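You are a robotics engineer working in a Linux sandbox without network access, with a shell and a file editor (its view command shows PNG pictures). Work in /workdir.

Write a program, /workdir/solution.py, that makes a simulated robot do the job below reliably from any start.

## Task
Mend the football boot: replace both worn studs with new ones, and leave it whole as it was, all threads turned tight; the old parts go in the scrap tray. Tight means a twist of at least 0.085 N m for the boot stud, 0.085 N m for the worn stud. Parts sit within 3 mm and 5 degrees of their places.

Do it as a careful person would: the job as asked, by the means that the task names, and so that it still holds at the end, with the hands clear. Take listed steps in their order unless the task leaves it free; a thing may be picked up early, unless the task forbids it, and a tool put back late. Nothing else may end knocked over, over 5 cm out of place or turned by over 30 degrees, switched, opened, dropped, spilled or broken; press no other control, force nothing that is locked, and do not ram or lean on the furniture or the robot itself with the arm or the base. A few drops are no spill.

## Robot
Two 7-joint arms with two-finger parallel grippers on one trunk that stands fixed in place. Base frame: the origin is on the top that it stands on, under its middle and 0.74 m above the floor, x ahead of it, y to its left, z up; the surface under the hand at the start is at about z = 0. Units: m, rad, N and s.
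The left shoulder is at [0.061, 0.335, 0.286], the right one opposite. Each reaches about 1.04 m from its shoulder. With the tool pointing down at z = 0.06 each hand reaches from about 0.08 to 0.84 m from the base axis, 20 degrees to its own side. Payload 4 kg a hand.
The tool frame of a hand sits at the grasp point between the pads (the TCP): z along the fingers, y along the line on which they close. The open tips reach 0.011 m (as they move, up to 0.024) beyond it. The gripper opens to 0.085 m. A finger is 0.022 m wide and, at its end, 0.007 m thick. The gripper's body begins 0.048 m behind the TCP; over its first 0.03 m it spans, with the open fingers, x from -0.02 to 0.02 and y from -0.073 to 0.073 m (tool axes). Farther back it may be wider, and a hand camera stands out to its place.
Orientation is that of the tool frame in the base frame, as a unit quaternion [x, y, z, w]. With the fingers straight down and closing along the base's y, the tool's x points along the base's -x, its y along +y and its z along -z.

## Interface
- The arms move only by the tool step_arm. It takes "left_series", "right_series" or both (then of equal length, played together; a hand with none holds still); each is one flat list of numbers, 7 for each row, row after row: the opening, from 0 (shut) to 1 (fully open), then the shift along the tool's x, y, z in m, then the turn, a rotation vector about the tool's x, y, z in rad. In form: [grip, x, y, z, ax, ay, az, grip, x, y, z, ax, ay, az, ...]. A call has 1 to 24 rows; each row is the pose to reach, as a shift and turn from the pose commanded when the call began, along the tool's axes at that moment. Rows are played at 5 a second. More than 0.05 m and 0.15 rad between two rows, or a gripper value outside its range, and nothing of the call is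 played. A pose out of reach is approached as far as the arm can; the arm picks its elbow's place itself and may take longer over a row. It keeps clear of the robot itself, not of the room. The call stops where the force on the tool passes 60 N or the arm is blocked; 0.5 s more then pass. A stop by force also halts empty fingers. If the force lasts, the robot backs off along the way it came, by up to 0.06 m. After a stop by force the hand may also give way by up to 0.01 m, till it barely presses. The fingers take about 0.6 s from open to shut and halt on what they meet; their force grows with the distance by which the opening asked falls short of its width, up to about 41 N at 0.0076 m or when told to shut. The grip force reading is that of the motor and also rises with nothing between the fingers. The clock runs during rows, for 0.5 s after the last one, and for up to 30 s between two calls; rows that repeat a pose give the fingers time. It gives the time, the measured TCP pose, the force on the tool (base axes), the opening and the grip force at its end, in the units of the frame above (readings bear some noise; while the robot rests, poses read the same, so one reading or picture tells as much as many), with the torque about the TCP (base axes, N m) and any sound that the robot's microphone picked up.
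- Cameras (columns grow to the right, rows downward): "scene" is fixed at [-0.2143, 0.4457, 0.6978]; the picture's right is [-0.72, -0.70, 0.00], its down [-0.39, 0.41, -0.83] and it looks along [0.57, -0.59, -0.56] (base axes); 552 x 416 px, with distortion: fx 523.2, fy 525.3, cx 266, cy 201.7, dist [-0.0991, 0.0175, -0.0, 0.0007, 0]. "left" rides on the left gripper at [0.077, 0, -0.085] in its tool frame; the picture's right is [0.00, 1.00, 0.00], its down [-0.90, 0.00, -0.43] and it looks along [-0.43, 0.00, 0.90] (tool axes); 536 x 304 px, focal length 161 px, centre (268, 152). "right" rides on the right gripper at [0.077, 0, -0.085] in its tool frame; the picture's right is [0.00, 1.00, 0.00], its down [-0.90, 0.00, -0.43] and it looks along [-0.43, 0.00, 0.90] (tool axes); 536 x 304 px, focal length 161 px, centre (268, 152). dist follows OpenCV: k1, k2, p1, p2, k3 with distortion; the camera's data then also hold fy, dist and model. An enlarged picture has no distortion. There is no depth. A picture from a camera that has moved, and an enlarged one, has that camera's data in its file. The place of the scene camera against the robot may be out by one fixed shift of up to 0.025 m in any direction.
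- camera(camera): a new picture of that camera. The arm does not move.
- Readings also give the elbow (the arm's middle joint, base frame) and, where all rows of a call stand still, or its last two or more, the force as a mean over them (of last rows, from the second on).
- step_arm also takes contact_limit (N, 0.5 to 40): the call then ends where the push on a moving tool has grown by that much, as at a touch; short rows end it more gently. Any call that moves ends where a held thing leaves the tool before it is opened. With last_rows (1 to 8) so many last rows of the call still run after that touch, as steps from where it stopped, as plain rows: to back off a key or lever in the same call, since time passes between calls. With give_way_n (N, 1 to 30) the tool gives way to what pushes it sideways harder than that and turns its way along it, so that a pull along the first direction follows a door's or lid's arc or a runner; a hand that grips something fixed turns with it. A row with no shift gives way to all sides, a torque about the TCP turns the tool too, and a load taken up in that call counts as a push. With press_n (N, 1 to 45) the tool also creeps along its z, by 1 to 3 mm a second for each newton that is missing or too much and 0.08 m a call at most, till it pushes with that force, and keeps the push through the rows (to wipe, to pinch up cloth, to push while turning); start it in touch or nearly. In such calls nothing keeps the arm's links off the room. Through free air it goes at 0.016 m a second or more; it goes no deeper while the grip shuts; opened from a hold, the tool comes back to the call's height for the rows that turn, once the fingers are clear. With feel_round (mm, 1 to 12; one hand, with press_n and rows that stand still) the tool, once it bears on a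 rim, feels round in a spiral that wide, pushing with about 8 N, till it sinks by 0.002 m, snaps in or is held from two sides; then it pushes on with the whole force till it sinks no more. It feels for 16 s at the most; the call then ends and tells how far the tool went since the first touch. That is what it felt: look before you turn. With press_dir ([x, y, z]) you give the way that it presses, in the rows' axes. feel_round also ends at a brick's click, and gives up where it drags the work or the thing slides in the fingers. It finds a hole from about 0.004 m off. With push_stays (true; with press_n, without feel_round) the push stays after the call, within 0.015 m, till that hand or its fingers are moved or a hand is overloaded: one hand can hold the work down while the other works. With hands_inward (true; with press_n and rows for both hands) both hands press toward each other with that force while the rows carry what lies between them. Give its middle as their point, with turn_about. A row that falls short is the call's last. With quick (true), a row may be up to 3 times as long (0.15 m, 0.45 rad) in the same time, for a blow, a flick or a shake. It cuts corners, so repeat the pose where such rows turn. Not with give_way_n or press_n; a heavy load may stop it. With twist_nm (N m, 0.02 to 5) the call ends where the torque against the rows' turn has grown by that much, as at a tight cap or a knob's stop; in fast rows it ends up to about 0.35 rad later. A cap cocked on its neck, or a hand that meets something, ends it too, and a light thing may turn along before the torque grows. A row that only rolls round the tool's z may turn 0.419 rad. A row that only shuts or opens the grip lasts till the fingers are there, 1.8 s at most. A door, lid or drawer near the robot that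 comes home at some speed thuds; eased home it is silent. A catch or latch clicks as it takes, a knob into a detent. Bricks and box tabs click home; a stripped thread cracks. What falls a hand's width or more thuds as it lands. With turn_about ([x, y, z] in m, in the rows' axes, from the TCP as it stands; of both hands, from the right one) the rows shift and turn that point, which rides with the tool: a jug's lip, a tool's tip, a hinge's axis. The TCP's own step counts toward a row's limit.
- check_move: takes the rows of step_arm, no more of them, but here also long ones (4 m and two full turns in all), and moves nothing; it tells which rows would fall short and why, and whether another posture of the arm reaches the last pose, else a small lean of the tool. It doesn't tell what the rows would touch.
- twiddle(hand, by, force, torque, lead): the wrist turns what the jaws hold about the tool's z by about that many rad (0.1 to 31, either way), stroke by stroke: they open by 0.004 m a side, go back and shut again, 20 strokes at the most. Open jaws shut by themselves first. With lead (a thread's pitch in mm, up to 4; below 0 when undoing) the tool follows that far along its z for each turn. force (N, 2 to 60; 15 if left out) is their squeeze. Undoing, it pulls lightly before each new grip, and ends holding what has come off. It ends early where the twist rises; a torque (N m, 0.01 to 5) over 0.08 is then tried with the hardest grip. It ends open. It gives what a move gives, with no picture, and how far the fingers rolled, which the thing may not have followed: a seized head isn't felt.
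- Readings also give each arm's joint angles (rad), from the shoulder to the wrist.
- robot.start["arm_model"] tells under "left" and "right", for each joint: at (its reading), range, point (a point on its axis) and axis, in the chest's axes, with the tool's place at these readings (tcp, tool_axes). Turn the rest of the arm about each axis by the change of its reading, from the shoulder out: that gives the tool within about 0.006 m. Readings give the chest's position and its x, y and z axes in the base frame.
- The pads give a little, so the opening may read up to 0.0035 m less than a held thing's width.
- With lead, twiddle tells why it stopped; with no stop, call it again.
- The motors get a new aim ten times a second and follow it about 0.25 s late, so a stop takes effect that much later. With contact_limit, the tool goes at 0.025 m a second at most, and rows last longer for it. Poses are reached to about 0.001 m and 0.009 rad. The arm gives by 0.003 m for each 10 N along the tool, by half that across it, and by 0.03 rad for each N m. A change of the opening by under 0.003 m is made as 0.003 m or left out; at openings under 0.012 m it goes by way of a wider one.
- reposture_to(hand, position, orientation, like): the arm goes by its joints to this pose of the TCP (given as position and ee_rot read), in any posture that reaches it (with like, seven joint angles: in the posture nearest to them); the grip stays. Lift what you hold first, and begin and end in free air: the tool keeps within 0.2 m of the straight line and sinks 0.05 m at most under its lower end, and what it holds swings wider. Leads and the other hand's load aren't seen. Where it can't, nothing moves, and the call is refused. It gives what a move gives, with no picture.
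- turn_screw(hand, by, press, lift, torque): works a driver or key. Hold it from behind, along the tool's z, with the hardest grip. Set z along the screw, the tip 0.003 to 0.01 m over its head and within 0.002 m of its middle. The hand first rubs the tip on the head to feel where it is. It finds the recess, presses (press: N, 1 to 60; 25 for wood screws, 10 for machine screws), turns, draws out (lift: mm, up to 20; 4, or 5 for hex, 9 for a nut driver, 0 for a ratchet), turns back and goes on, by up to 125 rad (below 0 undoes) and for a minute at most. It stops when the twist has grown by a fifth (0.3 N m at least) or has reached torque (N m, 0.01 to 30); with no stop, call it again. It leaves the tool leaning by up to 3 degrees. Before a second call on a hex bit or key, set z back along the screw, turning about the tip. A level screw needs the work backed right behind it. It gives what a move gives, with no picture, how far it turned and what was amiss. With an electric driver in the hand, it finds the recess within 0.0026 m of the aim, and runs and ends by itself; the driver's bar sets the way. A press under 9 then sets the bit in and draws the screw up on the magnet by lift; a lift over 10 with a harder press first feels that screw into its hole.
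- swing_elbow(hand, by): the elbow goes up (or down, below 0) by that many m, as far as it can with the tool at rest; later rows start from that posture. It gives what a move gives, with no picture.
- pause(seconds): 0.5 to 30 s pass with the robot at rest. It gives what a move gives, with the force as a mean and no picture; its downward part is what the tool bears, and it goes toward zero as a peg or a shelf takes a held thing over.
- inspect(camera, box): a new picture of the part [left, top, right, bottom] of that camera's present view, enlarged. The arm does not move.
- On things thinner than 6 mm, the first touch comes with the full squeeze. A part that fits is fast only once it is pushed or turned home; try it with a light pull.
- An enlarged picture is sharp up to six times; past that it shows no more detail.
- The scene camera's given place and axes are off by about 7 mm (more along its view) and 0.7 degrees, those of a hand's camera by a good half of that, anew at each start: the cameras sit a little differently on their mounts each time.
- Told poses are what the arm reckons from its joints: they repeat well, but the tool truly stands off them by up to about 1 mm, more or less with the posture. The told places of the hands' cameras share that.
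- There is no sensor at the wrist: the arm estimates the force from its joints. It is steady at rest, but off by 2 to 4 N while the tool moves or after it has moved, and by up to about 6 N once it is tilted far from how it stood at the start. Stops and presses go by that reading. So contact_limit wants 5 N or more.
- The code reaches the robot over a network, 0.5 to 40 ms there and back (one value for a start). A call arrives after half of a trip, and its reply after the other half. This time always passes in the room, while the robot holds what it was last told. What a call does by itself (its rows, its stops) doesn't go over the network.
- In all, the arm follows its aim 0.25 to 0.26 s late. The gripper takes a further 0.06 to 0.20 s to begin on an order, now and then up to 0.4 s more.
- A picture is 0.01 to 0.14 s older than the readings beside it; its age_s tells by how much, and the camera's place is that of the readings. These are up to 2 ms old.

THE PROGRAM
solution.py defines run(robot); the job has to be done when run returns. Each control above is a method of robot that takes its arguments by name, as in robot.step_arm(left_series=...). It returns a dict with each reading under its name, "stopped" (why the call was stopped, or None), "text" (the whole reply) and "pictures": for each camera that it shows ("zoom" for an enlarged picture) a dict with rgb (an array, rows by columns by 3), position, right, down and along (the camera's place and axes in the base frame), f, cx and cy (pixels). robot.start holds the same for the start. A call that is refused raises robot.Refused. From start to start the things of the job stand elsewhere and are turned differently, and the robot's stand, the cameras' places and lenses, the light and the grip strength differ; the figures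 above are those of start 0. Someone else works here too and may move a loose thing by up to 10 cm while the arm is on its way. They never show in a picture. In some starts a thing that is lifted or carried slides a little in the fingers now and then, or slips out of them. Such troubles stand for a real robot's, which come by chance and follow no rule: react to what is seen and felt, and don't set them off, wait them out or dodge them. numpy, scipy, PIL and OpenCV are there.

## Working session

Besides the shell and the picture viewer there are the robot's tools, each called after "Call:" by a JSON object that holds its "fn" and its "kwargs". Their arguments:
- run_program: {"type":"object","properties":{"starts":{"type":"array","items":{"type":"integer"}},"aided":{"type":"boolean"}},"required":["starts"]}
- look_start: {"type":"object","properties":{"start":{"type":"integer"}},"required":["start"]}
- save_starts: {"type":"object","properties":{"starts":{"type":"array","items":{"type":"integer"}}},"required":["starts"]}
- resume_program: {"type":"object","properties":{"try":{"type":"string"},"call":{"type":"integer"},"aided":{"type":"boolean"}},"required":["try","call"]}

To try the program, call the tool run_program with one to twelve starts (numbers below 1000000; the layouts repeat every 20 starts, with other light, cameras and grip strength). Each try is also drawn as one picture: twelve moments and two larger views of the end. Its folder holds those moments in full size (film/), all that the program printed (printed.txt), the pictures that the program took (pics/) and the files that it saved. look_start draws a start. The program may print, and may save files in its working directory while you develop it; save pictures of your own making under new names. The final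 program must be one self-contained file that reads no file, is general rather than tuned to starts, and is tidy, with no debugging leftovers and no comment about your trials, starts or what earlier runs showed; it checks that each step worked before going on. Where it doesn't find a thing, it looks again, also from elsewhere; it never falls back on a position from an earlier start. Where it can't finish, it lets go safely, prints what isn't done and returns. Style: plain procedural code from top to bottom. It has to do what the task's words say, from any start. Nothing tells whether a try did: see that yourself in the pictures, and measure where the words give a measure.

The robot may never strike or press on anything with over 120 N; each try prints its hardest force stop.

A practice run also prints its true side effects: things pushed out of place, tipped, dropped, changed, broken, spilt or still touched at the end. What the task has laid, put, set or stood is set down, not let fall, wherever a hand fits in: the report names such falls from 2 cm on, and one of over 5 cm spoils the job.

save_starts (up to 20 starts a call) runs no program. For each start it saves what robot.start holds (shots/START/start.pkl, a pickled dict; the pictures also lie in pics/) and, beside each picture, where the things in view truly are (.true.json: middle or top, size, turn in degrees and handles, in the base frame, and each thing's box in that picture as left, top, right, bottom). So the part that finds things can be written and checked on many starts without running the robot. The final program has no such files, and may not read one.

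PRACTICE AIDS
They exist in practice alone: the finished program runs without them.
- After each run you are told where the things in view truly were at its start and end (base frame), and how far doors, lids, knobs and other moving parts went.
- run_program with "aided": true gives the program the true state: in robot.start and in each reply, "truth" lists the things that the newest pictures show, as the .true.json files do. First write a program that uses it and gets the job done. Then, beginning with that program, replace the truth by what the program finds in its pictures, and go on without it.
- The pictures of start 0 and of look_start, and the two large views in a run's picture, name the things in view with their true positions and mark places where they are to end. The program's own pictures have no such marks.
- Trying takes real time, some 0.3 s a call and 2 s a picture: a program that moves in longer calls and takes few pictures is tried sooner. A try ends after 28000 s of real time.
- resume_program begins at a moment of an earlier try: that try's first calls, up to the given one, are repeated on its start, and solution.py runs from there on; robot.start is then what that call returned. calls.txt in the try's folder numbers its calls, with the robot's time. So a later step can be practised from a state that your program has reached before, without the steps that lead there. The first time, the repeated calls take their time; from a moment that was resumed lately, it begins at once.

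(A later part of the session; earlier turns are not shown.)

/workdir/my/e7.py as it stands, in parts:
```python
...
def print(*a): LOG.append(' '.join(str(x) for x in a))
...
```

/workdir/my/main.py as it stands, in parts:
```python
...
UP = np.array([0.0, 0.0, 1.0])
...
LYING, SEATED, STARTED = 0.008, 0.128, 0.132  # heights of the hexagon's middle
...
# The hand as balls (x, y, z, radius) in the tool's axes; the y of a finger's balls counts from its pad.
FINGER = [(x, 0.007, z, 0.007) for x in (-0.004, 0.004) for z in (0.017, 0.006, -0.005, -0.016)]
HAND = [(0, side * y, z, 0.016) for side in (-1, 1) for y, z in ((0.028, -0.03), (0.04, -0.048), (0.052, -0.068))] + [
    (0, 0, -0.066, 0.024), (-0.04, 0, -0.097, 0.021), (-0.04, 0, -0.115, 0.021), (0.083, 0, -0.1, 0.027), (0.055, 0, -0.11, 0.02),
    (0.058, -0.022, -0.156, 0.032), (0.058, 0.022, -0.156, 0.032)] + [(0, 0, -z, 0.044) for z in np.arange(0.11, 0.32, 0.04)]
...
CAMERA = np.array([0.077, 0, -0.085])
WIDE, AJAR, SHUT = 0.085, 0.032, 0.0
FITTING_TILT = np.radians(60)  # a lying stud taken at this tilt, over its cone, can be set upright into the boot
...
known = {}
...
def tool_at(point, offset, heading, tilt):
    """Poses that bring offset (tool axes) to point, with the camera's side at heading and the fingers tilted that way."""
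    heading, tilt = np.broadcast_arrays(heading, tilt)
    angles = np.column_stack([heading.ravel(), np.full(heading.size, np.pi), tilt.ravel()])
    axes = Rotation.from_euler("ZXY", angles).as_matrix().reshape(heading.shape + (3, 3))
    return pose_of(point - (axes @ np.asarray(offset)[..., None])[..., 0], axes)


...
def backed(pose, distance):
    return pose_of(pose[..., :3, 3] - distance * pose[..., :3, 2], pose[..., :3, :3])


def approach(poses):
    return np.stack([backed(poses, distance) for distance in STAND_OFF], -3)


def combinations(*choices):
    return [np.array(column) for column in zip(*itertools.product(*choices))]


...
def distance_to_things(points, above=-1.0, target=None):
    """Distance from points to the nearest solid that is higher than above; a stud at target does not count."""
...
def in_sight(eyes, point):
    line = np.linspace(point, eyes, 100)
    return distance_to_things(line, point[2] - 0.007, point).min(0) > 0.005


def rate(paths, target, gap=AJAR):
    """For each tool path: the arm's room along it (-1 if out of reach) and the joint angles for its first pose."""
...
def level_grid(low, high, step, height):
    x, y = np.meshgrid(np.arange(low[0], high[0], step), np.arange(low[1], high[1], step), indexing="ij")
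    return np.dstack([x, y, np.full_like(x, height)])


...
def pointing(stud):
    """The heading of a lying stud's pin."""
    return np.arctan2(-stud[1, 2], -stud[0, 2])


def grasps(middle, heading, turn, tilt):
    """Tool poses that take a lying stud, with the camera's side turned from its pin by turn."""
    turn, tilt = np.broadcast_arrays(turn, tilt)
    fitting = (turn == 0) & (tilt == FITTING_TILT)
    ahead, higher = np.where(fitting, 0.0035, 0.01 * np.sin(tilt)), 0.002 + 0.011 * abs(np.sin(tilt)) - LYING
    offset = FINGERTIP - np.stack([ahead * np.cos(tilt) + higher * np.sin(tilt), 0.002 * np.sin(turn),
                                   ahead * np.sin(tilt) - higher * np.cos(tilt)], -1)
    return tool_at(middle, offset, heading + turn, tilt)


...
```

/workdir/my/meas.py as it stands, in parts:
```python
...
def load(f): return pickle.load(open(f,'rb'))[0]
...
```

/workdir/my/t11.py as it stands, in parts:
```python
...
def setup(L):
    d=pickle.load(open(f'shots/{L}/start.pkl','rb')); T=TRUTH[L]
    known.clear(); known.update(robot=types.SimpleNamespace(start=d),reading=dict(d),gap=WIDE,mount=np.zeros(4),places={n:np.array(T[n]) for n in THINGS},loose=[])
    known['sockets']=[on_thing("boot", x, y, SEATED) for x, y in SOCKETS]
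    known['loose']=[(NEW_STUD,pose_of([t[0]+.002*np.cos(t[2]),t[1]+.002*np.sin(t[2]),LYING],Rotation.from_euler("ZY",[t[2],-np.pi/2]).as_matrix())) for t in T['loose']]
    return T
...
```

```bash
cd /workdir; sed -n 520,701p my/main.py; cat my/dev.py; cat my/t11.py; cat my/t12.py
```

```text
    return holding()


def set_down(pose):
    """From the start of the approach to pose, lowers the stud till it touches, lets go and backs off."""
    move(backed(raised(pose, 0.006), 0), contact_limit=10)
    move(raised(pose, -0.008), 0.001, contact_limit=6)
    held = holding()
    set_gap(AJAR)
    move(backed(raised(pose, 0.003), 0))
    move(backed(pose, STAND_OFF[0]), contact_limit=20)
    return held


def lay_in_the_open():
    """Lays the held stud where there is room to take it for fitting; gives the pose that it should have, or None."""
    held = known["held"]
    spots = level_grid((0.12, -0.42), (0.52, 0.3), 0.04, LYING).reshape(-1, 3)
    spot, heading = combinations(spots[distance_to_things(spots, 0) > 0.04], np.radians(np.arange(0, 360, 30)))
    space = rate(approach(grasps(spot, heading, np.zeros_like(heading), FITTING_TILT)), None if False else np.array([9, 9, LYING]))[0]
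    spot, heading, space = (column[space > 0.008] for column in (spot, heading, space))
    poses = tool_at(spot, held["offset"], heading + held["turn"], held["tilt"])
    best = go_to_best(approach(poses), np.array([9, 9, LYING]), np.minimum(space, 0.015), 0.008) if len(spot) else None
    if best is None:
        raise Stuck("there is no room on the bench to lay a stud down")
    if not set_down(poses[best]):
        return None
    return pose_of(spot[best], Rotation.from_euler("ZY", [heading[best], -np.pi / 2]).as_matrix())


def over_socket(socket, shape, height):
    """Brings the open hand upright over a socket and looks for a stud of this shape in it; gives the tool pose that grips it, or None."""
    set_gap(AJAR)
    headings = np.radians(np.arange(0, 360, 15))
    middle, offset = np.array([*socket[:2], height]), FINGERTIP - 0.0025 * UP
    grips = tool_at(middle, offset, headings, 0)
    best = go_to_best(np.stack([raised(grips, lift) for lift in (0.05, 0.02, 0)], 1), middle)
    if best is None:
        raise Stuck("the hand cannot get over a socket of the boot")
    stud = upright_stud(shape, middle)
    return None if stud is None else tool_at(stud[:3, 3], offset, headings[best], 0)


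def lower_onto(grip):
    move(raised(grip, 0.02))
    blocked = move(raised(grip, 0.003), 0.004, contact_limit=8)
    return not blocked and not move(grip, 0.001, contact_limit=8)


def unscrew(socket):
    """Turns the worn stud out of a socket and lifts it off."""
    for force in (30, 45, 60):
        grip = over_socket(socket, WORN_STUD, SEATED)
        if grip is None:
            continue
        socket[:2] = grip[:2, 3]
        lower_onto(grip)
        for _ in range(4):
            stopped = act("twiddle", hand="right", by=-20, force=force, lead=-PITCH_MM * 1.15)["stopped"] or ""
            if "come off" in stopped:
                known["gap"] = SHUT
                break
        move(raised(tool_pose(), 0.05), 0.004, contact_limit=15)
        if known["gap"] == SHUT:
            known["held"] = {"offset": FINGERTIP - 0.002 * UP}
            return
    raise Stuck("a worn stud does not come out")


def scrap(side):
    """Sets the held stud down in the tray, towards one of its ends; tells whether it was let go there."""
    for _ in range(4):
        spots = [on_thing("tray", side * x, y, 0.013) for x in (0.02, 0) for y in (0, -0.012, 0.012)]
        spot, heading, tilt = combinations(spots, np.radians(np.arange(0, 360, 30)), np.radians([0, 20, -20, 40]))
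        poses = tool_at(spot, known["held"]["offset"], heading, tilt)
        best = go_to_best(approach(poses), spots[0], 0.002 * (spot == spots[0]).all(1) - 0.005 * abs(tilt))
        if not holding():
            return False
        place = None if best is None else find_thing([picture()], "tray")
        if place is None:
            survey(LOOKOUTS)
        elif np.linalg.norm(place[:2] - known["places"]["tray"][:2]) < 0.012:
            return set_down(poses[best])
        else:
            known["places"]["tray"] = place
    raise Stuck("the hand cannot get to the scrap tray")


def start_thread(socket):
    """Sets the held stud into a socket and turns it till a pull shows that its thread has caught; lets go only then."""
    held, turn = known["held"], np.radians(-50)
    middle, headings = np.array([*socket[:2], STARTED]), np.radians(np.arange(0, 360, 15))

    def seat(heading, shift=0):
        return tool_at(middle + shift, held["offset"], heading, held["tilt"] - held["lean"] - np.pi / 2)

    paths = np.stack([seat(headings, 0.04 * UP), seat(headings), seat(headings + turn / 2), seat(headings + turn)], 1)
    best = go_to_best(paths, middle)
    if best is None:
        raise Stuck("the hand cannot bring a new stud to its socket")
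    heading = headings[best]
    for ahead, aside in ((0, 0), (0.003, 0), (-0.003, 0), (0, 0.003), (0, -0.003), (0.006, 0), (-0.006, 0)):
        if not holding():
            return False
        shift = Rotation.from_euler("z", heading).apply([ahead, aside, 0])
        move(seat(heading, shift + 0.009 * UP), 0.005, contact_limit=8)
        move(seat(heading, shift + 0.005 * UP))
        move(seat(heading, shift - 0.008 * UP), 0.001, contact_limit=7)
        down = -tool_pose()[2, :3]
        series = [float(value) for row in range(11) for value in (0, 0, 0, 0, *down * -turn * max(0, row - 2) / 8)]
        act("step_arm", right_series=series, turn_about=held["offset"].tolist(), press_n=6, press_dir=down.tolist())
        if move(raised(tool_pose(), 0.008), 0.001, contact_limit=12) and holding():
            set_gap(AJAR)
            move(raised(tool_pose(), 0.04))
            return True
    move(seat(heading, 0.04 * UP))
    return False


def tighten(socket):
    """Turns a started stud home; tells whether it stands in its socket."""
    grip = over_socket(socket, NEW_STUD, STARTED)
    if grip is None:
        return False
    lower_onto(grip)
    turned = 0
    for _ in range(6):
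        reply = act("twiddle", hand="right", by=31, force=15, lead=PITCH_MM, torque=TIGHT_NM)
        turned += reply["fingers rolled"]
        if "torque" in (reply["stopped"] or "") and reply["fingers rolled"] < 1.5:
            break
    move(raised(tool_pose(), 0.05))
    if turned < 24:
        raise Stuck("a new stud does not go home")
    return True


def fetch(shape):
    """Finds a loose stud of this shape and takes it; a new one is laid down and taken again till it is held for fitting."""
    for lookouts in (LOOKOUTS, OTHER_LOOKOUTS) * 3:
        survey(lookouts, shape)
        for _, stud in list(known["loose"]):
            for _ in range(3):
                if not take(shape, stud):
                    break
                if shape is WORN_STUD or known["held"]["fitting"]:
                    return
                stud = lay_in_the_open()
                if stud is None:
                    break
    raise Stuck("no loose stud can be found and taken")


def mend():
    start = known["reading"]
    swing([0, -0.2, 0, 0.9, 0, 0.9, start["left_joint angles"][6]], "left")
    move(raised(tool_pose(), max(0, 0.38 - tool_pose()[2, 3])))
    views = survey(LOOKOUTS)
    known["sockets"] = [on_thing("boot", x, y, SEATED) for x, y in SOCKETS]
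    worn = [socket for socket in known["sockets"] if np.median([tinted(stud_tint(view, pose_of(socket, np.eye(3))), BROWN) for view in views]) >= 0.5]
    for socket, side in zip(worn, (1, -1)):
        unscrew(socket)
        while not scrap(side):
            fetch(WORN_STUD)
    for socket in worn:
        for _ in range(4):
            fetch(NEW_STUD)
            if start_thread(socket) and tighten(socket):
                break
            if holding():
                lay_in_the_open()
        else:
            raise Stuck("a new stud does not take in its socket")


def run(robot):
    known.clear()
    known.update(robot=robot, reading=robot.start, gap=WIDE, mount=np.zeros(4), places={}, sockets=[], loose=[])
    try:
        mend()
    except (Stuck, robot.Refused) as trouble:
        print("Not done:", trouble)
import pickle,glob,numpy as np,cv2
np.set_printoptions(precision=3, suppress=True, linewidth=170)
TRUTH=pickle.load(open('/workdir/my/truth.pk','rb'))
STARTS=[20]+list(range(41,60))
def raw(s,n): return pickle.load(open(f'/workdir/d2/{s}/{n}.pkl','rb'))[0]
def tile(ims,cols,out='/workdir/my/m.png'):
    ims=[np.dstack([i]*3) if i.ndim==2 else i for i in ims]
    H=max(i.shape[0] for i in ims);W=max(i.shape[1] for i in ims);o=[]
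    for i in ims:
        c=np.zeros((H+2,W+2,3),np.uint8);c[:i.shape[0],:i.shape[1]]=i;o.append(c)
    while len(o)%cols:o.append(o[0]*0)
    cv2.imwrite(out,np.vstack([np.hstack(o[i:i+cols]) for i in range(0,len(o),cols)]))
exec(open('my/dev.py').read()); exec(open('my/main.py').read())
import time,types
def setup(L):
    d=pickle.load(open(f'shots/{L}/start.pkl','rb')); T=TRUTH[L]
    known.clear(); known.update(robot=types.SimpleNamespace(start=d),reading=dict(d),gap=WIDE,mount=np.zeros(4),places={n:np.array(T[n]) for n in THINGS},loose=[])
    known['sockets']=[on_thing("boot", x, y, SEATED) for x, y in SOCKETS]
    known['loose']=[(NEW_STUD,pose_of([t[0]+.002*np.cos(t[2]),t[1]+.002*np.sin(t[2]),LYING],Rotation.from_euler("ZY",[t[2],-np.pi/2]).as_matrix())) for t in T['loose']]
    return T
if __name__=='__main__':
  setup(0)
  turn, tilt = combinations(np.radians(np.arange(0,360,30)), np.radians(np.arange(-45, 61, 7.5)))
  for L in range(20):
    T=setup(L); o=[]; t0=time.time()
    hub=rate(tool_at(LOOKOUTS[3][0],np.zeros(3),np.radians([[LOOKOUTS[3][1]]]),np.radians(-5)),None)[1][0]; known['reading']['right_finger_gap']=AJAR
    for _,stud in known['loose']:
        paths=approach(grasps(stud[:3,3],pointing(stud),turn,tilt)); sp,q=rate(paths,stud[:3,3]); seen=in_sight((paths[:, 0] @ [*CAMERA, 1])[:, :3], stud[:3, 3])
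        f=np.flatnonzero((turn==0)&(tilt==FITTING_TILT))[0]; b=np.argmax(np.minimum(sp,.015)+.02*seen-0.003*abs(np.sin(turn))-0.008*abs(np.sin(2*turn))-.002*abs(tilt))
        w=route(hub,q[b])
        o.append('fit %5.0f n %2d best %3.0f t%3.0f %3.0f s%d r%s'%(sp[f]*1000,(sp>0.003).sum(),sp[b]*1000,np.degrees(turn[b]),np.degrees(tilt[b]),seen[b],w and '%.1f'%abs(np.diff(w,axis=0)).max(1).sum()))
    print(L,' | '.join(o),'%.1fs'%(time.time()-t0))
__name__='x'; exec(open('my/t11.py').read())
import sys
L,k=int(sys.argv[1]),int(sys.argv[2]); setup(L); stud=known['loose'][k][1]; print(stud[:3,3],np.degrees(pointing(stud)))
turn, tilt = combinations(np.arange(4) * np.pi / 2, np.radians(np.arange(-45, 61, 15)))
P=grasps(stud[:3,3],pointing(stud),turn,tilt)
wrist = backed(P, 0.31)[:, :3, 3] - known["robot"].start["arm_model"]["right"]["point"][0]
q=np.tile([0, 0.4, 0, 1.7, 0, 1.0, 0], (len(P), 1)); q[:,0]=np.arctan2(wrist[:, 1], wrist[:, 0]); q,ok=inverse(P,q,20)
H=np.array(HAND); F=np.array([(x, side * (AJAR / 2 + y), z, radius) for x, y, z, radius in FINGER for side in (-1, 1)])
sp=rate(approach(P),stud[:3,3])[0]
for i in range(len(P)):
    d=distance_to_things(H[:,:3]@P[i,:3,:3].T+P[i,:3,3],-1,stud[:3,3])-H[:,3]; f=distance_to_things(F[:,:3]@P[i,:3,:3].T+P[i,:3,3],0.001,stud[:3,3])-F[:,3]
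    if d.min()>-0.012: print('%3.0f %3.0f'%(np.degrees(turn[i]),np.degrees(tilt[i])),ok[i],q[i].round(1),'hand %.0f'%(d.min()*1000),H[d.argmin(),:3]*1000,'fing %.0f'%(f.min()*1000),'rate %.0f'%(sp[i]*1000))
```

View /workdir/start0/pics/000_scene.png

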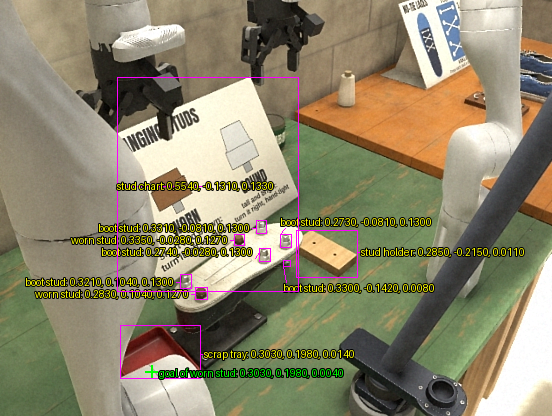

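View /workdir/my/plan.png

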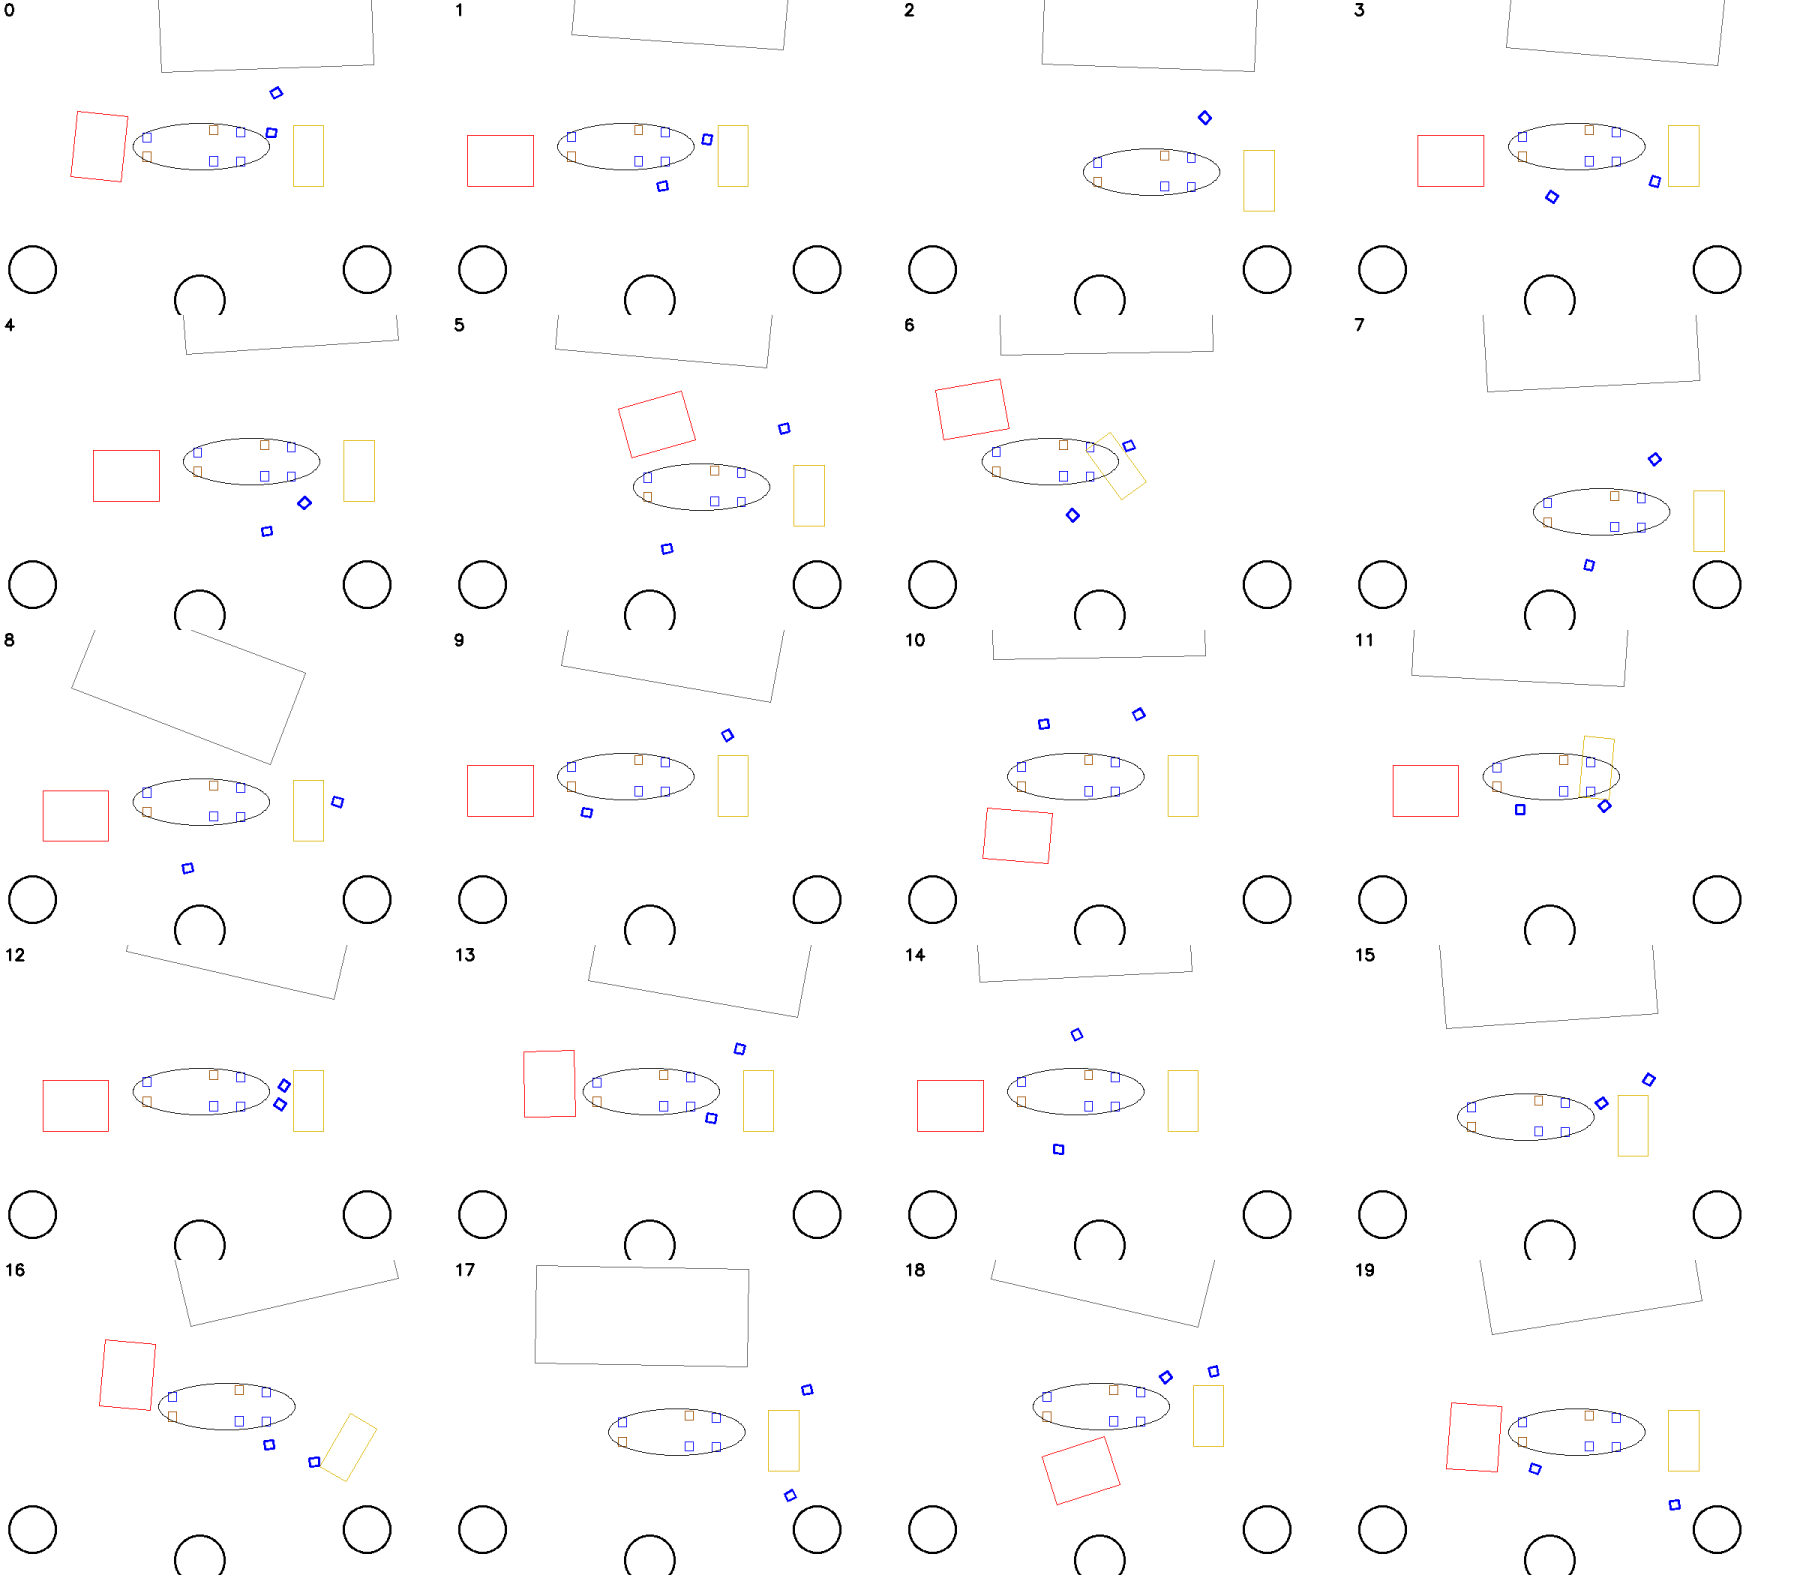

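```bash
cd /workdir; ls runs | tail -30 | tr '\n' ' '; ls runs/003_start0 runs/003_start0/pics | head -40; python - <<'E'
import cv2
a=cv2.imread('start0/pics/000_right.png'); print(a.shape)
import numpy as np
g=(255*(a/255.)**0.5).astype('uint8')
cv2.imwrite('my/m.png',cv2.resize(g[130:304,100:436],None,fx=4,fy=4,interpolation=cv2.INTER_CUBIC))
E
```

```text
011_start30 011_start31 011_start32 011_start33 011_start34 011_start35 011_start36 011_start37 011_start38 011_start39 012_start20 013_start41 013_start42 013_start43 013_start44 013_start45 013_start46 013_start47 013_start48 013_start49 013_start50 014_start51 014_start52 014_start53 014_start54 014_start55 014_start56 014_start57 014_start58 014_start59 runs/003_start0:
a0.pkl
a0.png
a1.pkl
a1.png
b0.pkl
b0.png
b1.pkl
b1.png
b2.pkl
b2.png
c0.pkl
c0.png
c1.pkl
c1.png
calls.txt
film
film.png
pics
printed.txt
solution.py

runs/003_start0/pics:
000_left.json
000_left.png
000_right.json
000_right.png
000_scene.json
000_scene.png
018_zoom.json
018_zoom.png
021_zoom.json
021_zoom.png
024_zoom.json
024_zoom.png
027_zoom.json
027_zoom.png
030_zoom.json
030_zoom.png
032_zoom.json
(304, 536, 3)
```

View /workdir/my/m.png

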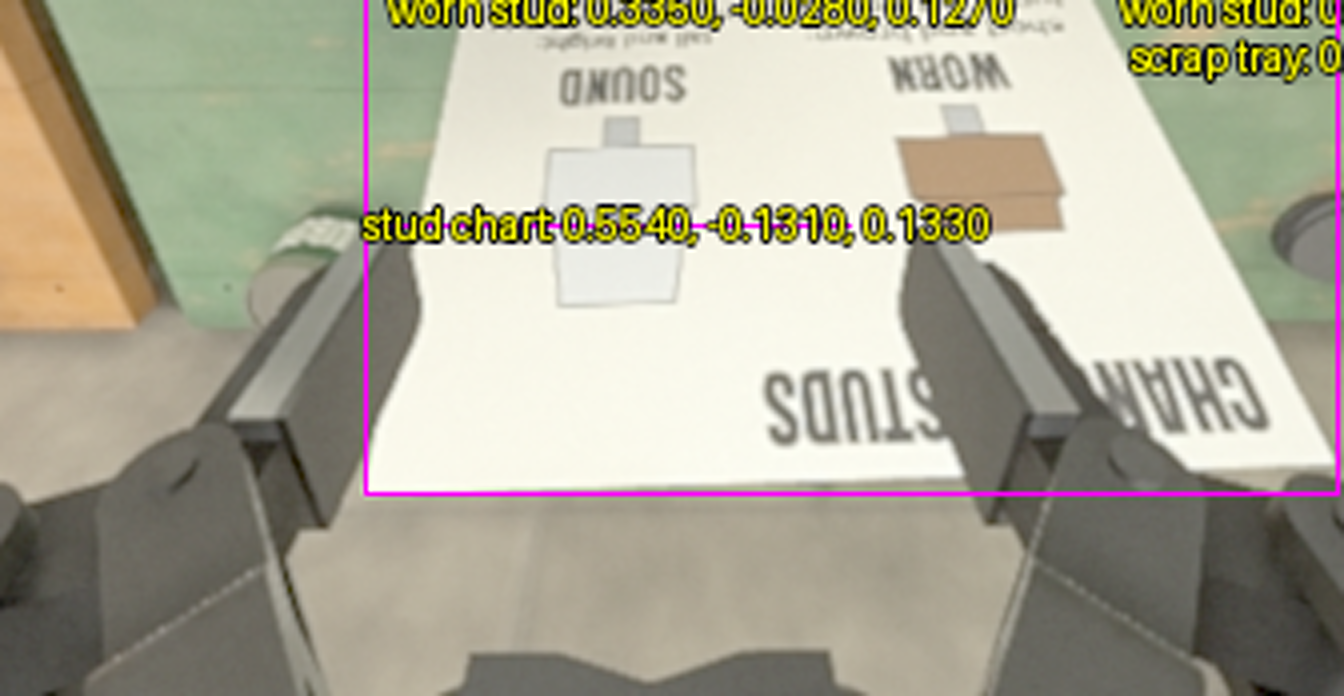

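```bash
cd /workdir; python - <<'E'
s=open('my/main.py').read()
s=s.replace('''FINGER = [(x, 0.007, z, 0.007) for x in (-0.004, 0.004) for z in (0.017, 0.006, -0.005, -0.016)]''',
'''FINGER = [(side * (0.011 - radius), radius, z, radius) for side in (-1, 0, 1)
          for z, radius in ((0.0205, 0.0035), (0.014, 0.004), (0.005, 0.006), (-0.005, 0.007), (-0.016, 0.007))]''')
s=s.replace("WIDE, AJAR, SHUT = 0.085, 0.032, 0.0","WIDE, AJAR, SHUT = 0.085, 0.028, 0.0")
s=s.replace('''def grasps(middle, heading, turn, tilt):
    """Tool poses that take a lying stud, with the camera's side turned from its pin by turn."""
    turn, tilt = np.broadcast_arrays(turn, tilt)
    fitting = (turn == 0) & (tilt == FITTING_TILT)
    ahead, higher = np.where(fitting, 0.0035, 0.01 * np.sin(tilt)), 0.002 + 0.011 * abs(np.sin(tilt)) - LYING
''','''def grasps(middle, heading, turn, tilt, shift=0):
    """Tool poses that take a lying stud, with the camera's side turned from its pin by turn."""
    turn, tilt = np.broadcast_arrays(turn, tilt)
    fitting = (turn == 0) & (tilt == FITTING_TILT)
    ahead, higher = np.where(fitting, 0.0035, 0.01 * np.sin(tilt)) + shift, 0.002 + 0.011 * abs(np.sin(tilt)) - LYING
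''')
open('my/main.py','w').write(s)
s=open('my/t11.py').read()
s=s.replace("turn, tilt = combinations(np.radians(np.arange(0,360,30)), np.radians(np.arange(-45, 61, 7.5)))","turn, tilt, shift = combinations(np.radians(np.arange(0,360,22.5)), np.radians(np.arange(-40, 41, 10)),(0,-.005,.005))")
s=s.replace("turn,tilt));","turn,tilt,shift));").replace("f=np.flatnonzero((turn==0)&(tilt==FITTING_TILT))[0]; ","").replace("-.002*abs(tilt))","-.002*abs(tilt)-.4*abs(shift))")
s=s.replace("'fit %5.0f n %2d best %3.0f t%3.0f %3.0f s%d r%s'%(sp[f]*1000,","'sh %2.0f n %3d best %3.0f t%3.0f %3.0f s%d r%s'%(shift[b]*1000,")
open('my/t11.py','w').write(s)
E
python my/t11.py
```

```text
0 sh  5 n  58 best  11 t 90  10 s1 r0.7 | sh  0 n  40 best  16 t 90  40 s1 r2.8 0.5s
1 sh  5 n   4 best  -1 t  0 -10 s1 r0.9 | sh -5 n  11 best   8 t180 -20 s1 r3.1 0.5s
2 sh  0 n  93 best  16 t180 -10 s1 r0.7 | sh  0 n   4 best  10 t 68 -40 s1 r1.9 0.4s
3 sh  0 n  41 best  20 t180 -10 s1 r2.8 | sh  0 n   6 best   5 t 45  30 s1 r3.3 0.5s
4 sh  5 n  50 best  18 t  0  10 s1 r4.1 | sh  0 n   0 best -11 t270  40 s1 rNone 0.8s
5 sh  5 n  21 best   7 t180  10 s1 r4.1 | sh  0 n 237 best  40 t180   0 s1 r1.6 0.5s
6 sh  5 n  12 best   4 t270 -20 s1 r0.7 | sh  0 n  63 best  23 t  0 -10 s1 r2.7 0.5s
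7 sh  0 n 121 best  19 t  0 -10 s1 r1.7 | sh  0 n   0 best  -2 t  0   0 s1 r1.8 0.5s
8 sh  0 n  24 best   8 t180  10 s1 r4.0 | sh  5 n  50 best  13 t270  20 s1 r1.2 0.4s
9 sh  0 n 186 best  15 t  0  20 s1 r3.8 | sh  5 n   3 best   8 t  0 -20 s1 r3.0 0.5s
10 sh  0 n 223 best  34 t180   0 s1 r1.4 | sh  0 n 125 best  18 t  0 -10 s1 r1.1 0.5s
11 sh -5 n   0 best   2 t112  20 s1 r1.5 | sh -5 n   0 best   2 t270  20 s1 r1.5 0.5s
12 sh  5 n   0 best  -3 t180  10 s1 rNone | sh  5 n   4 best  -0 t180  40 s1 r4.3 0.9s
13 sh  0 n 139 best  17 t  0   0 s1 r2.4 | sh -5 n   0 best   1 t158  30 s1 r2.1 0.6s
14 sh  0 n 134 best  15 t  0   0 s1 r3.6 | sh  0 n 112 best  20 t  0  30 s1 r3.6 0.5s
15 sh -5 n  50 best  11 t270 -30 s1 r0.9 | sh  0 n 183 best  17 t 90   0 s1 r0.8 0.5s
16 sh  0 n  14 best   7 t 90  30 s1 r3.1 | sh -5 n   5 best  11 t135  30 s1 r2.0 0.5s
17 sh  5 n   6 best  13 t 68 -40 s1 r1.9 | sh  0 n 201 best  24 t180   0 s1 r1.7 0.4s
18 sh  0 n  43 best  14 t270  40 s1 r4.2 | sh  5 n  87 best  15 t270  10 s1 r1.3 0.5s
19 sh  0 n   0 best   1 t180  20 s1 r1.5 | sh -5 n   4 best   6 t 90 -40 s1 r1.6 0.4s
```

```bash
cd /workdir; cat > my/t12.py <<'E'
__name__='x'; exec(open('my/t11.py').read())
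import sys
def show(L,k):
    T=setup(L); stud=known['loose'][k][1]; print('L',L,k,stud[:3,3],np.degrees(pointing(stud)).round(),'boot',T['boot'],'holder',np.array(T['holder']))
    turn, tilt, shift = combinations(np.radians(np.arange(0,360,15)), np.radians(np.arange(-50, 51, 5)),(0,-.005,.005))
    P=grasps(stud[:3,3],pointing(stud),turn,tilt,shift)
    wrist = backed(P, 0.31)[:, :3, 3] - known["robot"].start["arm_model"]["right"]["point"][0]
    H=np.array(HAND); F=np.array([(x, side * (AJAR / 2 + y), z, radius) for x, y, z, radius in FINGER for side in (-1, 1)])
    sp=rate(approach(P),stud[:3,3])[0]; s0=rate(P[:,None],stud[:3,3])[0]
    A=approach(P)
    d=(distance_to_things(H[:,:3]@A[...,:3,:3].swapaxes(-1,-2)+A[...,None,:3,3],-1,stud[:3,3])-H[:,3]).min(1); f=(distance_to_things(F[:,:3]@A[...,:3,:3].swapaxes(-1,-2)+A[...,None,:3,3],0.001,stud[:3,3])-F[:,3]).min((1,2))
    seen=in_sight((A[:, 0] @ [*CAMERA, 1])[:, :3], stud[:3, 3])
    geo=np.minimum(d.min(1),f)
    print(' n geo>3',(geo>.003).sum(),'max geo %.0f'%(geo.max()*1000))
    for i in list(np.argsort(-sp)[:3])+list(np.argsort(-s0)[:1])+list(np.argsort(-geo)[:1]):
        print('  %3.0f %3.0f %2.0f'%(np.degrees(turn[i]),np.degrees(tilt[i]),shift[i]*1000),'hand %.0f'%(d[i].min()*1000),H[d[i].argmin(),:3]*1000,'fing %.0f'%(f[i]*1000),'rate %.0f end %.0f'%(sp[i]*1000,s0[i]*1000),'seen',seen[i])
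for a in sys.argv[1:]: show(*map(int,a.split(',')))
E
python my/t12.py 4,1 7,1 11,0 11,1 12,0 13,1 19,0 1,0
```

```text
L 4 1 [ 0.22  -0.208  0.008] -134.0 boot [0.302, -0.09999999999999999, 0.0] holder [ 0.285 -0.315 -1.571]
 n geo>3 200 max geo 36
   75  45 -5 hand 8 [  0. -52. -68.] fing 27 rate 8 end 8 seen True
   75  50  0 hand 8 [  0. -52. -68.] fing 27 rate 8 end 8 seen True
   75  50 -5 hand 11 [  0. -52. -68.] fing 28 rate 7 end 11 seen True
   90  40 -5 hand -19 [   0.    0. -310.] fing 33 rate -26 end 24 seen True
  300 -30  5 hand 36 [  0. -52. -68.] fing 41 rate -1000 end -1000 seen True
L 7 1 [ 0.098 -0.076  0.008] 77.0 boot [0.20199999999999999, -0.09999999999999999, 0.0] holder [ 0.185 -0.315 -1.571]
 n geo>3 60 max geo 20
  165   0  5 hand 3 [  0. -52. -68.] fing 27 rate 3 end 3 seen True
  345   0 -5 hand 2 [  83.    0. -100.] fing 27 rate 2 end 2 seen True
  165   0  0 hand 2 [  0.  52. -68.] fing 24 rate 2 end 2 seen True
  165   0  5 hand 3 [  0. -52. -68.] fing 27 rate 3 end 3 seen True
  330  50 -5 hand 20 [  0. -52. -68.] fing 31 rate -1000 end -1000 seen True
L 11 0 [ 0.244 -0.11   0.008] -138.0 boot [0.302, 0.0, 0.0] holder [ 0.32  -0.093 -1.658]
 n geo>3 46 max geo 8
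  120  20 -5 hand 6 [  83.    0. -100.] fing 3 rate 3 end 3 seen True
  300 -20  5 hand 4 [-40.   0. -97.] fing 3 rate 3 end 3 seen True
  120  25 -5 hand 5 [  83.    0. -100.] fing 3 rate 3 end 3 seen True
  120  20 -5 hand 6 [  83.    0. -100.] fing 3 rate 3 end 3 seen True
  330 -25  5 hand 12 [-40.   0. -97.] fing 8 rate -1000 end -1000 seen True
L 11 1 [0.238 0.06  0.008] 89.0 boot [0.302, 0.0, 0.0] holder [ 0.32  -0.093 -1.658]
 n geo>3 0 max geo 2
   90 -15  5 hand 3 [-40.   0. -97.] fing 2 rate 2 end 2 seen True
  270  20 -5 hand 6 [  83.    0. -100.] fing 2 rate 2 end 2 seen True
   90 -20  5 hand 13 [-40.   0. -97.] fing 2 rate 2 end 2 seen True
   90 -15  5 hand 3 [-40.   0. -97.] fing 2 rate 2 end 2 seen True
   90 -15  5 hand 3 [-40.   0. -97.] fing 2 rate 2 end 2 seen True
L 12 0 [ 0.314 -0.169  0.008] -126.0 boot [0.302, 0.0, 0.0] holder [ 0.285 -0.215 -1.571]
 n geo>3 0 max geo 1
  210  15  0 hand 1 [  83.    0. -100.] fing 0 rate 0 end 0 seen True
   30 -15  0 hand 5 [-40.   0. -97.] fing 0 rate 0 end 0 seen True
  225  15  0 hand 1 [  83.    0. -100.] fing -0 rate -0 end -0 seen True
  210  15  0 hand 1 [  83.    0. -100.] fing 0 rate 0 end 0 seen True
  210  20  0 hand 6 [  83.    0. -100.] fing 1 rate -1000 end -1000 seen True
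L 13 1 [ 0.248 -0.122  0.008] 171.0 boot [0.302, 0.0, 0.0] holder [ 0.285 -0.215 -1.571]
 n geo>3 158 max geo 27
  165  30 -5 hand 8 [  0. -40. -48.] fing 16 rate 8 end 8 seen True
  345 -30  5 hand 8 [  0.  40. -48.] fing 16 rate 8 end 8 seen True
  300  50 -5 hand 6 [  0.  40. -48.] fing 17 rate 6 end 6 seen True
  165  40 -5 hand -44 [   0.    0. -310.] fing 21 rate -52 end 12 seen True
   15 -35  5 hand 27 [  0.  28. -30.] fing 30 rate -1000 end -1000 seen True
L 19 0 [0.178 0.03  0.008] 159.0 boot [0.252, -0.049999999999999996, 0.0] holder [ 0.235 -0.265 -1.571]
 n geo>3 7 max geo 6
    0 -15  5 hand 12 [-40.   0. -97.] fing 6 rate 6 end 6 seen True
  345 -10  5 hand 5 [-40.   0. -97.] fing 4 rate 4 end 4 seen True
  345 -15  5 hand 13 [-40.   0. -97.] fing 3 rate 3 end 3 seen True
    0 -15  5 hand 12 [-40.   0. -97.] fing 6 rate 6 end 6 seen True
    0 -15  5 hand 12 [-40.   0. -97.] fing 6 rate 6 end 6 seen True
L 1 0 [ 0.317 -0.116  0.008] -99.0 boot [0.302, 0.05, 0.0] holder [ 0.285 -0.165 -1.571]
 n geo>3 19 max geo 8
   15 -20 -5 hand 8 [-40.   0. -97.] fing 8 rate 8 end 8 seen True
   15 -25 -5 hand 17 [-40.   0. -97.] fing 7 rate 7 end 7 seen False
  195  25  5 hand 9 [  83.    0. -100.] fing 7 rate 7 end 7 seen True
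   15 -20 -5 hand 8 [-40.   0. -97.] fing 8 rate 8 end 8 seen True
   15 -20 -5 hand 8 [-40.   0. -97.] fing 8 rate 8 end 8 seen True
```

```bash
cd /workdir; cat > my/t13.py <<'E'
__name__='x'; exec(open('my/t11.py').read())
import sys
for L in range(20):
    T=setup(L); t0=time.time(); o=[]
    for tl in (60,50,45):
        FITTING_TILT=np.radians(tl)
        spots = level_grid((0.08, -0.44), (0.6, 0.4), 0.04, LYING).reshape(-1, 3)
        spot, heading = combinations(spots[distance_to_things(spots, 0) > 0.04], np.radians(np.arange(0, 360, 20)))
        P=approach(grasps(spot, heading, np.zeros_like(heading), FITTING_TILT))
        space = rate(P, np.array([9, 9, LYING]))[0]
        g=space>0.012
        u,c=np.unique(spot[g].round(3),axis=0,return_counts=True); b=np.argsort(-c)[:2]
        ins=[]
        for k in (0,3):
            middle, headings = np.array([*known['sockets'][k][:2], STARTED]), np.radians(np.arange(0, 360, 15))
            off=(np.linalg.inv(P[0,-1])@[*spot[0],1])[:3]
            seat=lambda h,s=0: tool_at(middle + s, off, h, FITTING_TILT - np.pi / 2)
            turn=np.radians(-50)
            sp=rate(np.stack([seat(headings, 0.04 * UP), seat(headings), seat(headings + turn / 2), seat(headings + turn)], 1),middle)[0]
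            ins.append('%d/%.0f'%((sp>0.002).sum(),sp.max()*1000))
        o.append(f"{g.sum():3d} "+' '.join(f"{u[i][:2]}:{c[i]}" for i in b[:1])+' ins '+' '.join(ins))
    print(L,' | '.join(o),'%.0fs'%(time.time()-t0))
print(off)
E
python my/t13.py
```

```text
0  44 [ 0.08 -0.2 ]:2 ins 9/19 22/27 | 132 [ 0.08 -0.2 ]:4 ins 3/18 9/14 | 201 [0.32 0.36]:6 ins 0/1 3/11 2s
1 112 [ 0.08 -0.2 ]:3 ins 4/13 23/27 | 207 [ 0.32 -0.32]:5 ins 4/9 19/25 | 262 [ 0.4  -0.28]:7 ins 0/-4 8/11 2s
2  72 [0.36 0.36]:4 ins 7/17 14/27 | 170 [0.4  0.28]:5 ins 2/6 14/25 | 255 [0.16 0.28]:6 ins 1/6 8/23 2s
3  35 [ 0.08 -0.2 ]:2 ins 10/19 18/27 | 143 [0.44 0.32]:5 ins 7/19 16/25 | 219 [0.12 0.24]:6 ins 2/8 10/19 2s
4  83 [0.48 0.32]:4 ins 7/19 17/27 | 250 [0.36 0.36]:6 ins 5/17 15/25 | 373 [0.36 0.28]:7 ins 4/9 9/23 2s
5 148 [0.4  0.36]:4 ins 7/17 14/27 | 301 [0.36 0.28]:6 ins 2/6 14/25 | 389 [0.12 0.24]:6 ins 1/6 8/23 2s
6 223 [ 0.08 -0.2 ]:4 ins 1/3 22/27 | 328 [ 0.32 -0.2 ]:6 ins 2/5 15/14 | 368 [ 0.36 -0.24]:9 ins 0/-4 10/11 2s
7 116 [0.36 0.32]:4 ins 1/6 13/27 | 232 [0.36 0.28]:5 ins 0/1 12/25 | 312 [0.16 0.28]:6 ins 0/-1 7/23 2s
8  32 [ 0.28 -0.44]:3 ins 5/13 10/27 |  79 [ 0.08 -0.2 ]:3 ins 1/2 8/14 | 125 [ 0.4  -0.24]:4 ins 0/-3 2/4 2s
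9  85 [ 0.08 -0.2 ]:3 ins 4/13 23/27 | 169 [ 0.32 -0.32]:5 ins 4/11 19/25 | 213 [ 0.32 -0.28]:5 ins 0/-4 8/11 2s
10 136 [ 0.2  -0.44]:4 ins 4/13 23/27 | 265 [ 0.36 -0.32]:5 ins 4/11 19/25 | 346 [ 0.4  -0.28]:8 ins 0/-4 8/11 2s
11 104 [ 0.08 -0.2 ]:4 ins 9/19 22/27 | 203 [ 0.32 -0.44]:5 ins 3/18 17/25 | 272 [0.12 0.24]:5 ins 0/1 11/19 2s
12  83 [ 0.2  -0.44]:3 ins 9/19 22/27 | 188 [ 0.08 -0.2 ]:4 ins 3/18 17/25 | 259 [0.12 0.24]:5 ins 0/1 11/23 2s
13  53 [ 0.28 -0.44]:3 ins 9/19 22/27 | 148 [ 0.08 -0.2 ]:4 ins 3/18 17/25 | 219 [0.32 0.36]:6 ins 0/1 10/20 2s
14 145 [ 0.2  -0.44]:4 ins 4/13 23/27 | 263 [ 0.32 -0.32]:5 ins 4/9 19/25 | 346 [ 0.4  -0.28]:8 ins 0/-4 8/11 2s
15  80 [ 0.08 -0.2 ]:3 ins 1/3 22/27 | 153 [ 0.08 -0.2 ]:4 ins 1/2 18/25 | 189 [ 0.4  -0.28]:6 ins 0/-3 7/18 2s
16  74 [0.16 0.28]:4 ins 10/19 18/27 | 219 [0.32 0.36]:6 ins 7/19 16/14 | 309 [0.12 0.24]:6 ins 2/9 10/11 2s
17  26 [ 0.08 -0.2 ]:2 ins 9/16 9/23 |  80 [ 0.32 -0.44]:4 ins 1/2 6/14 | 124 [0.16 0.28]:5 ins 0/-1 1/11 2s
18  89 [ 0.28 -0.44]:4 ins 9/19 22/27 | 198 [ 0.08 -0.2 ]:4 ins 3/18 17/25 | 270 [0.32 0.36]:6 ins 0/1 10/22 2s
19  85 [ 0.16 -0.44]:3 ins 9/16 17/27 | 210 [0.28 0.36]:4 ins 1/2 15/25 | 297 [0.16 0.28]:6 ins 0/-1 9/23 2s
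[-0.004  0.     0.023]
```

```bash
cd /workdir; python - <<'E'
import json,glob
f=sorted(glob.glob('shots/11/**/*.true.json',recursive=True)); print(f)
for t in json.load(open(f[-1]))[:12]: print(t)
E
cat runs/013_start41/printed.txt | head; grep -n -i "twiddle" -A3 runs/003_start0/calls.txt | head -20; ls runs | head -20 | tr '\n' ' '
```

```text
['shots/11/pics/000_left.true.json', 'shots/11/pics/000_right.true.json', 'shots/11/pics/000_scene.true.json']
17:17 91.9 s twiddle
18-18 91.9 s inspect
19:19 159.6 s twiddle
20-20 159.6 s inspect
21:21 211.7 s twiddle
22-22 211.7 s inspect
23-23 212.4 s step_arm
24-24 212.4 s inspect
002_start0 003_start0 004_start0 005_start0 006_start0 007_start4 009_start22 010_start20 010_start21 010_start22 010_start23 010_start24 010_start25 010_start26 010_start27 010_start28 010_start29 011_start30 011_start31 011_start32 Traceback (most recent call last):
  File "<stdin>", line 3, in <module>
KeyError: slice(None, 12, None)
```

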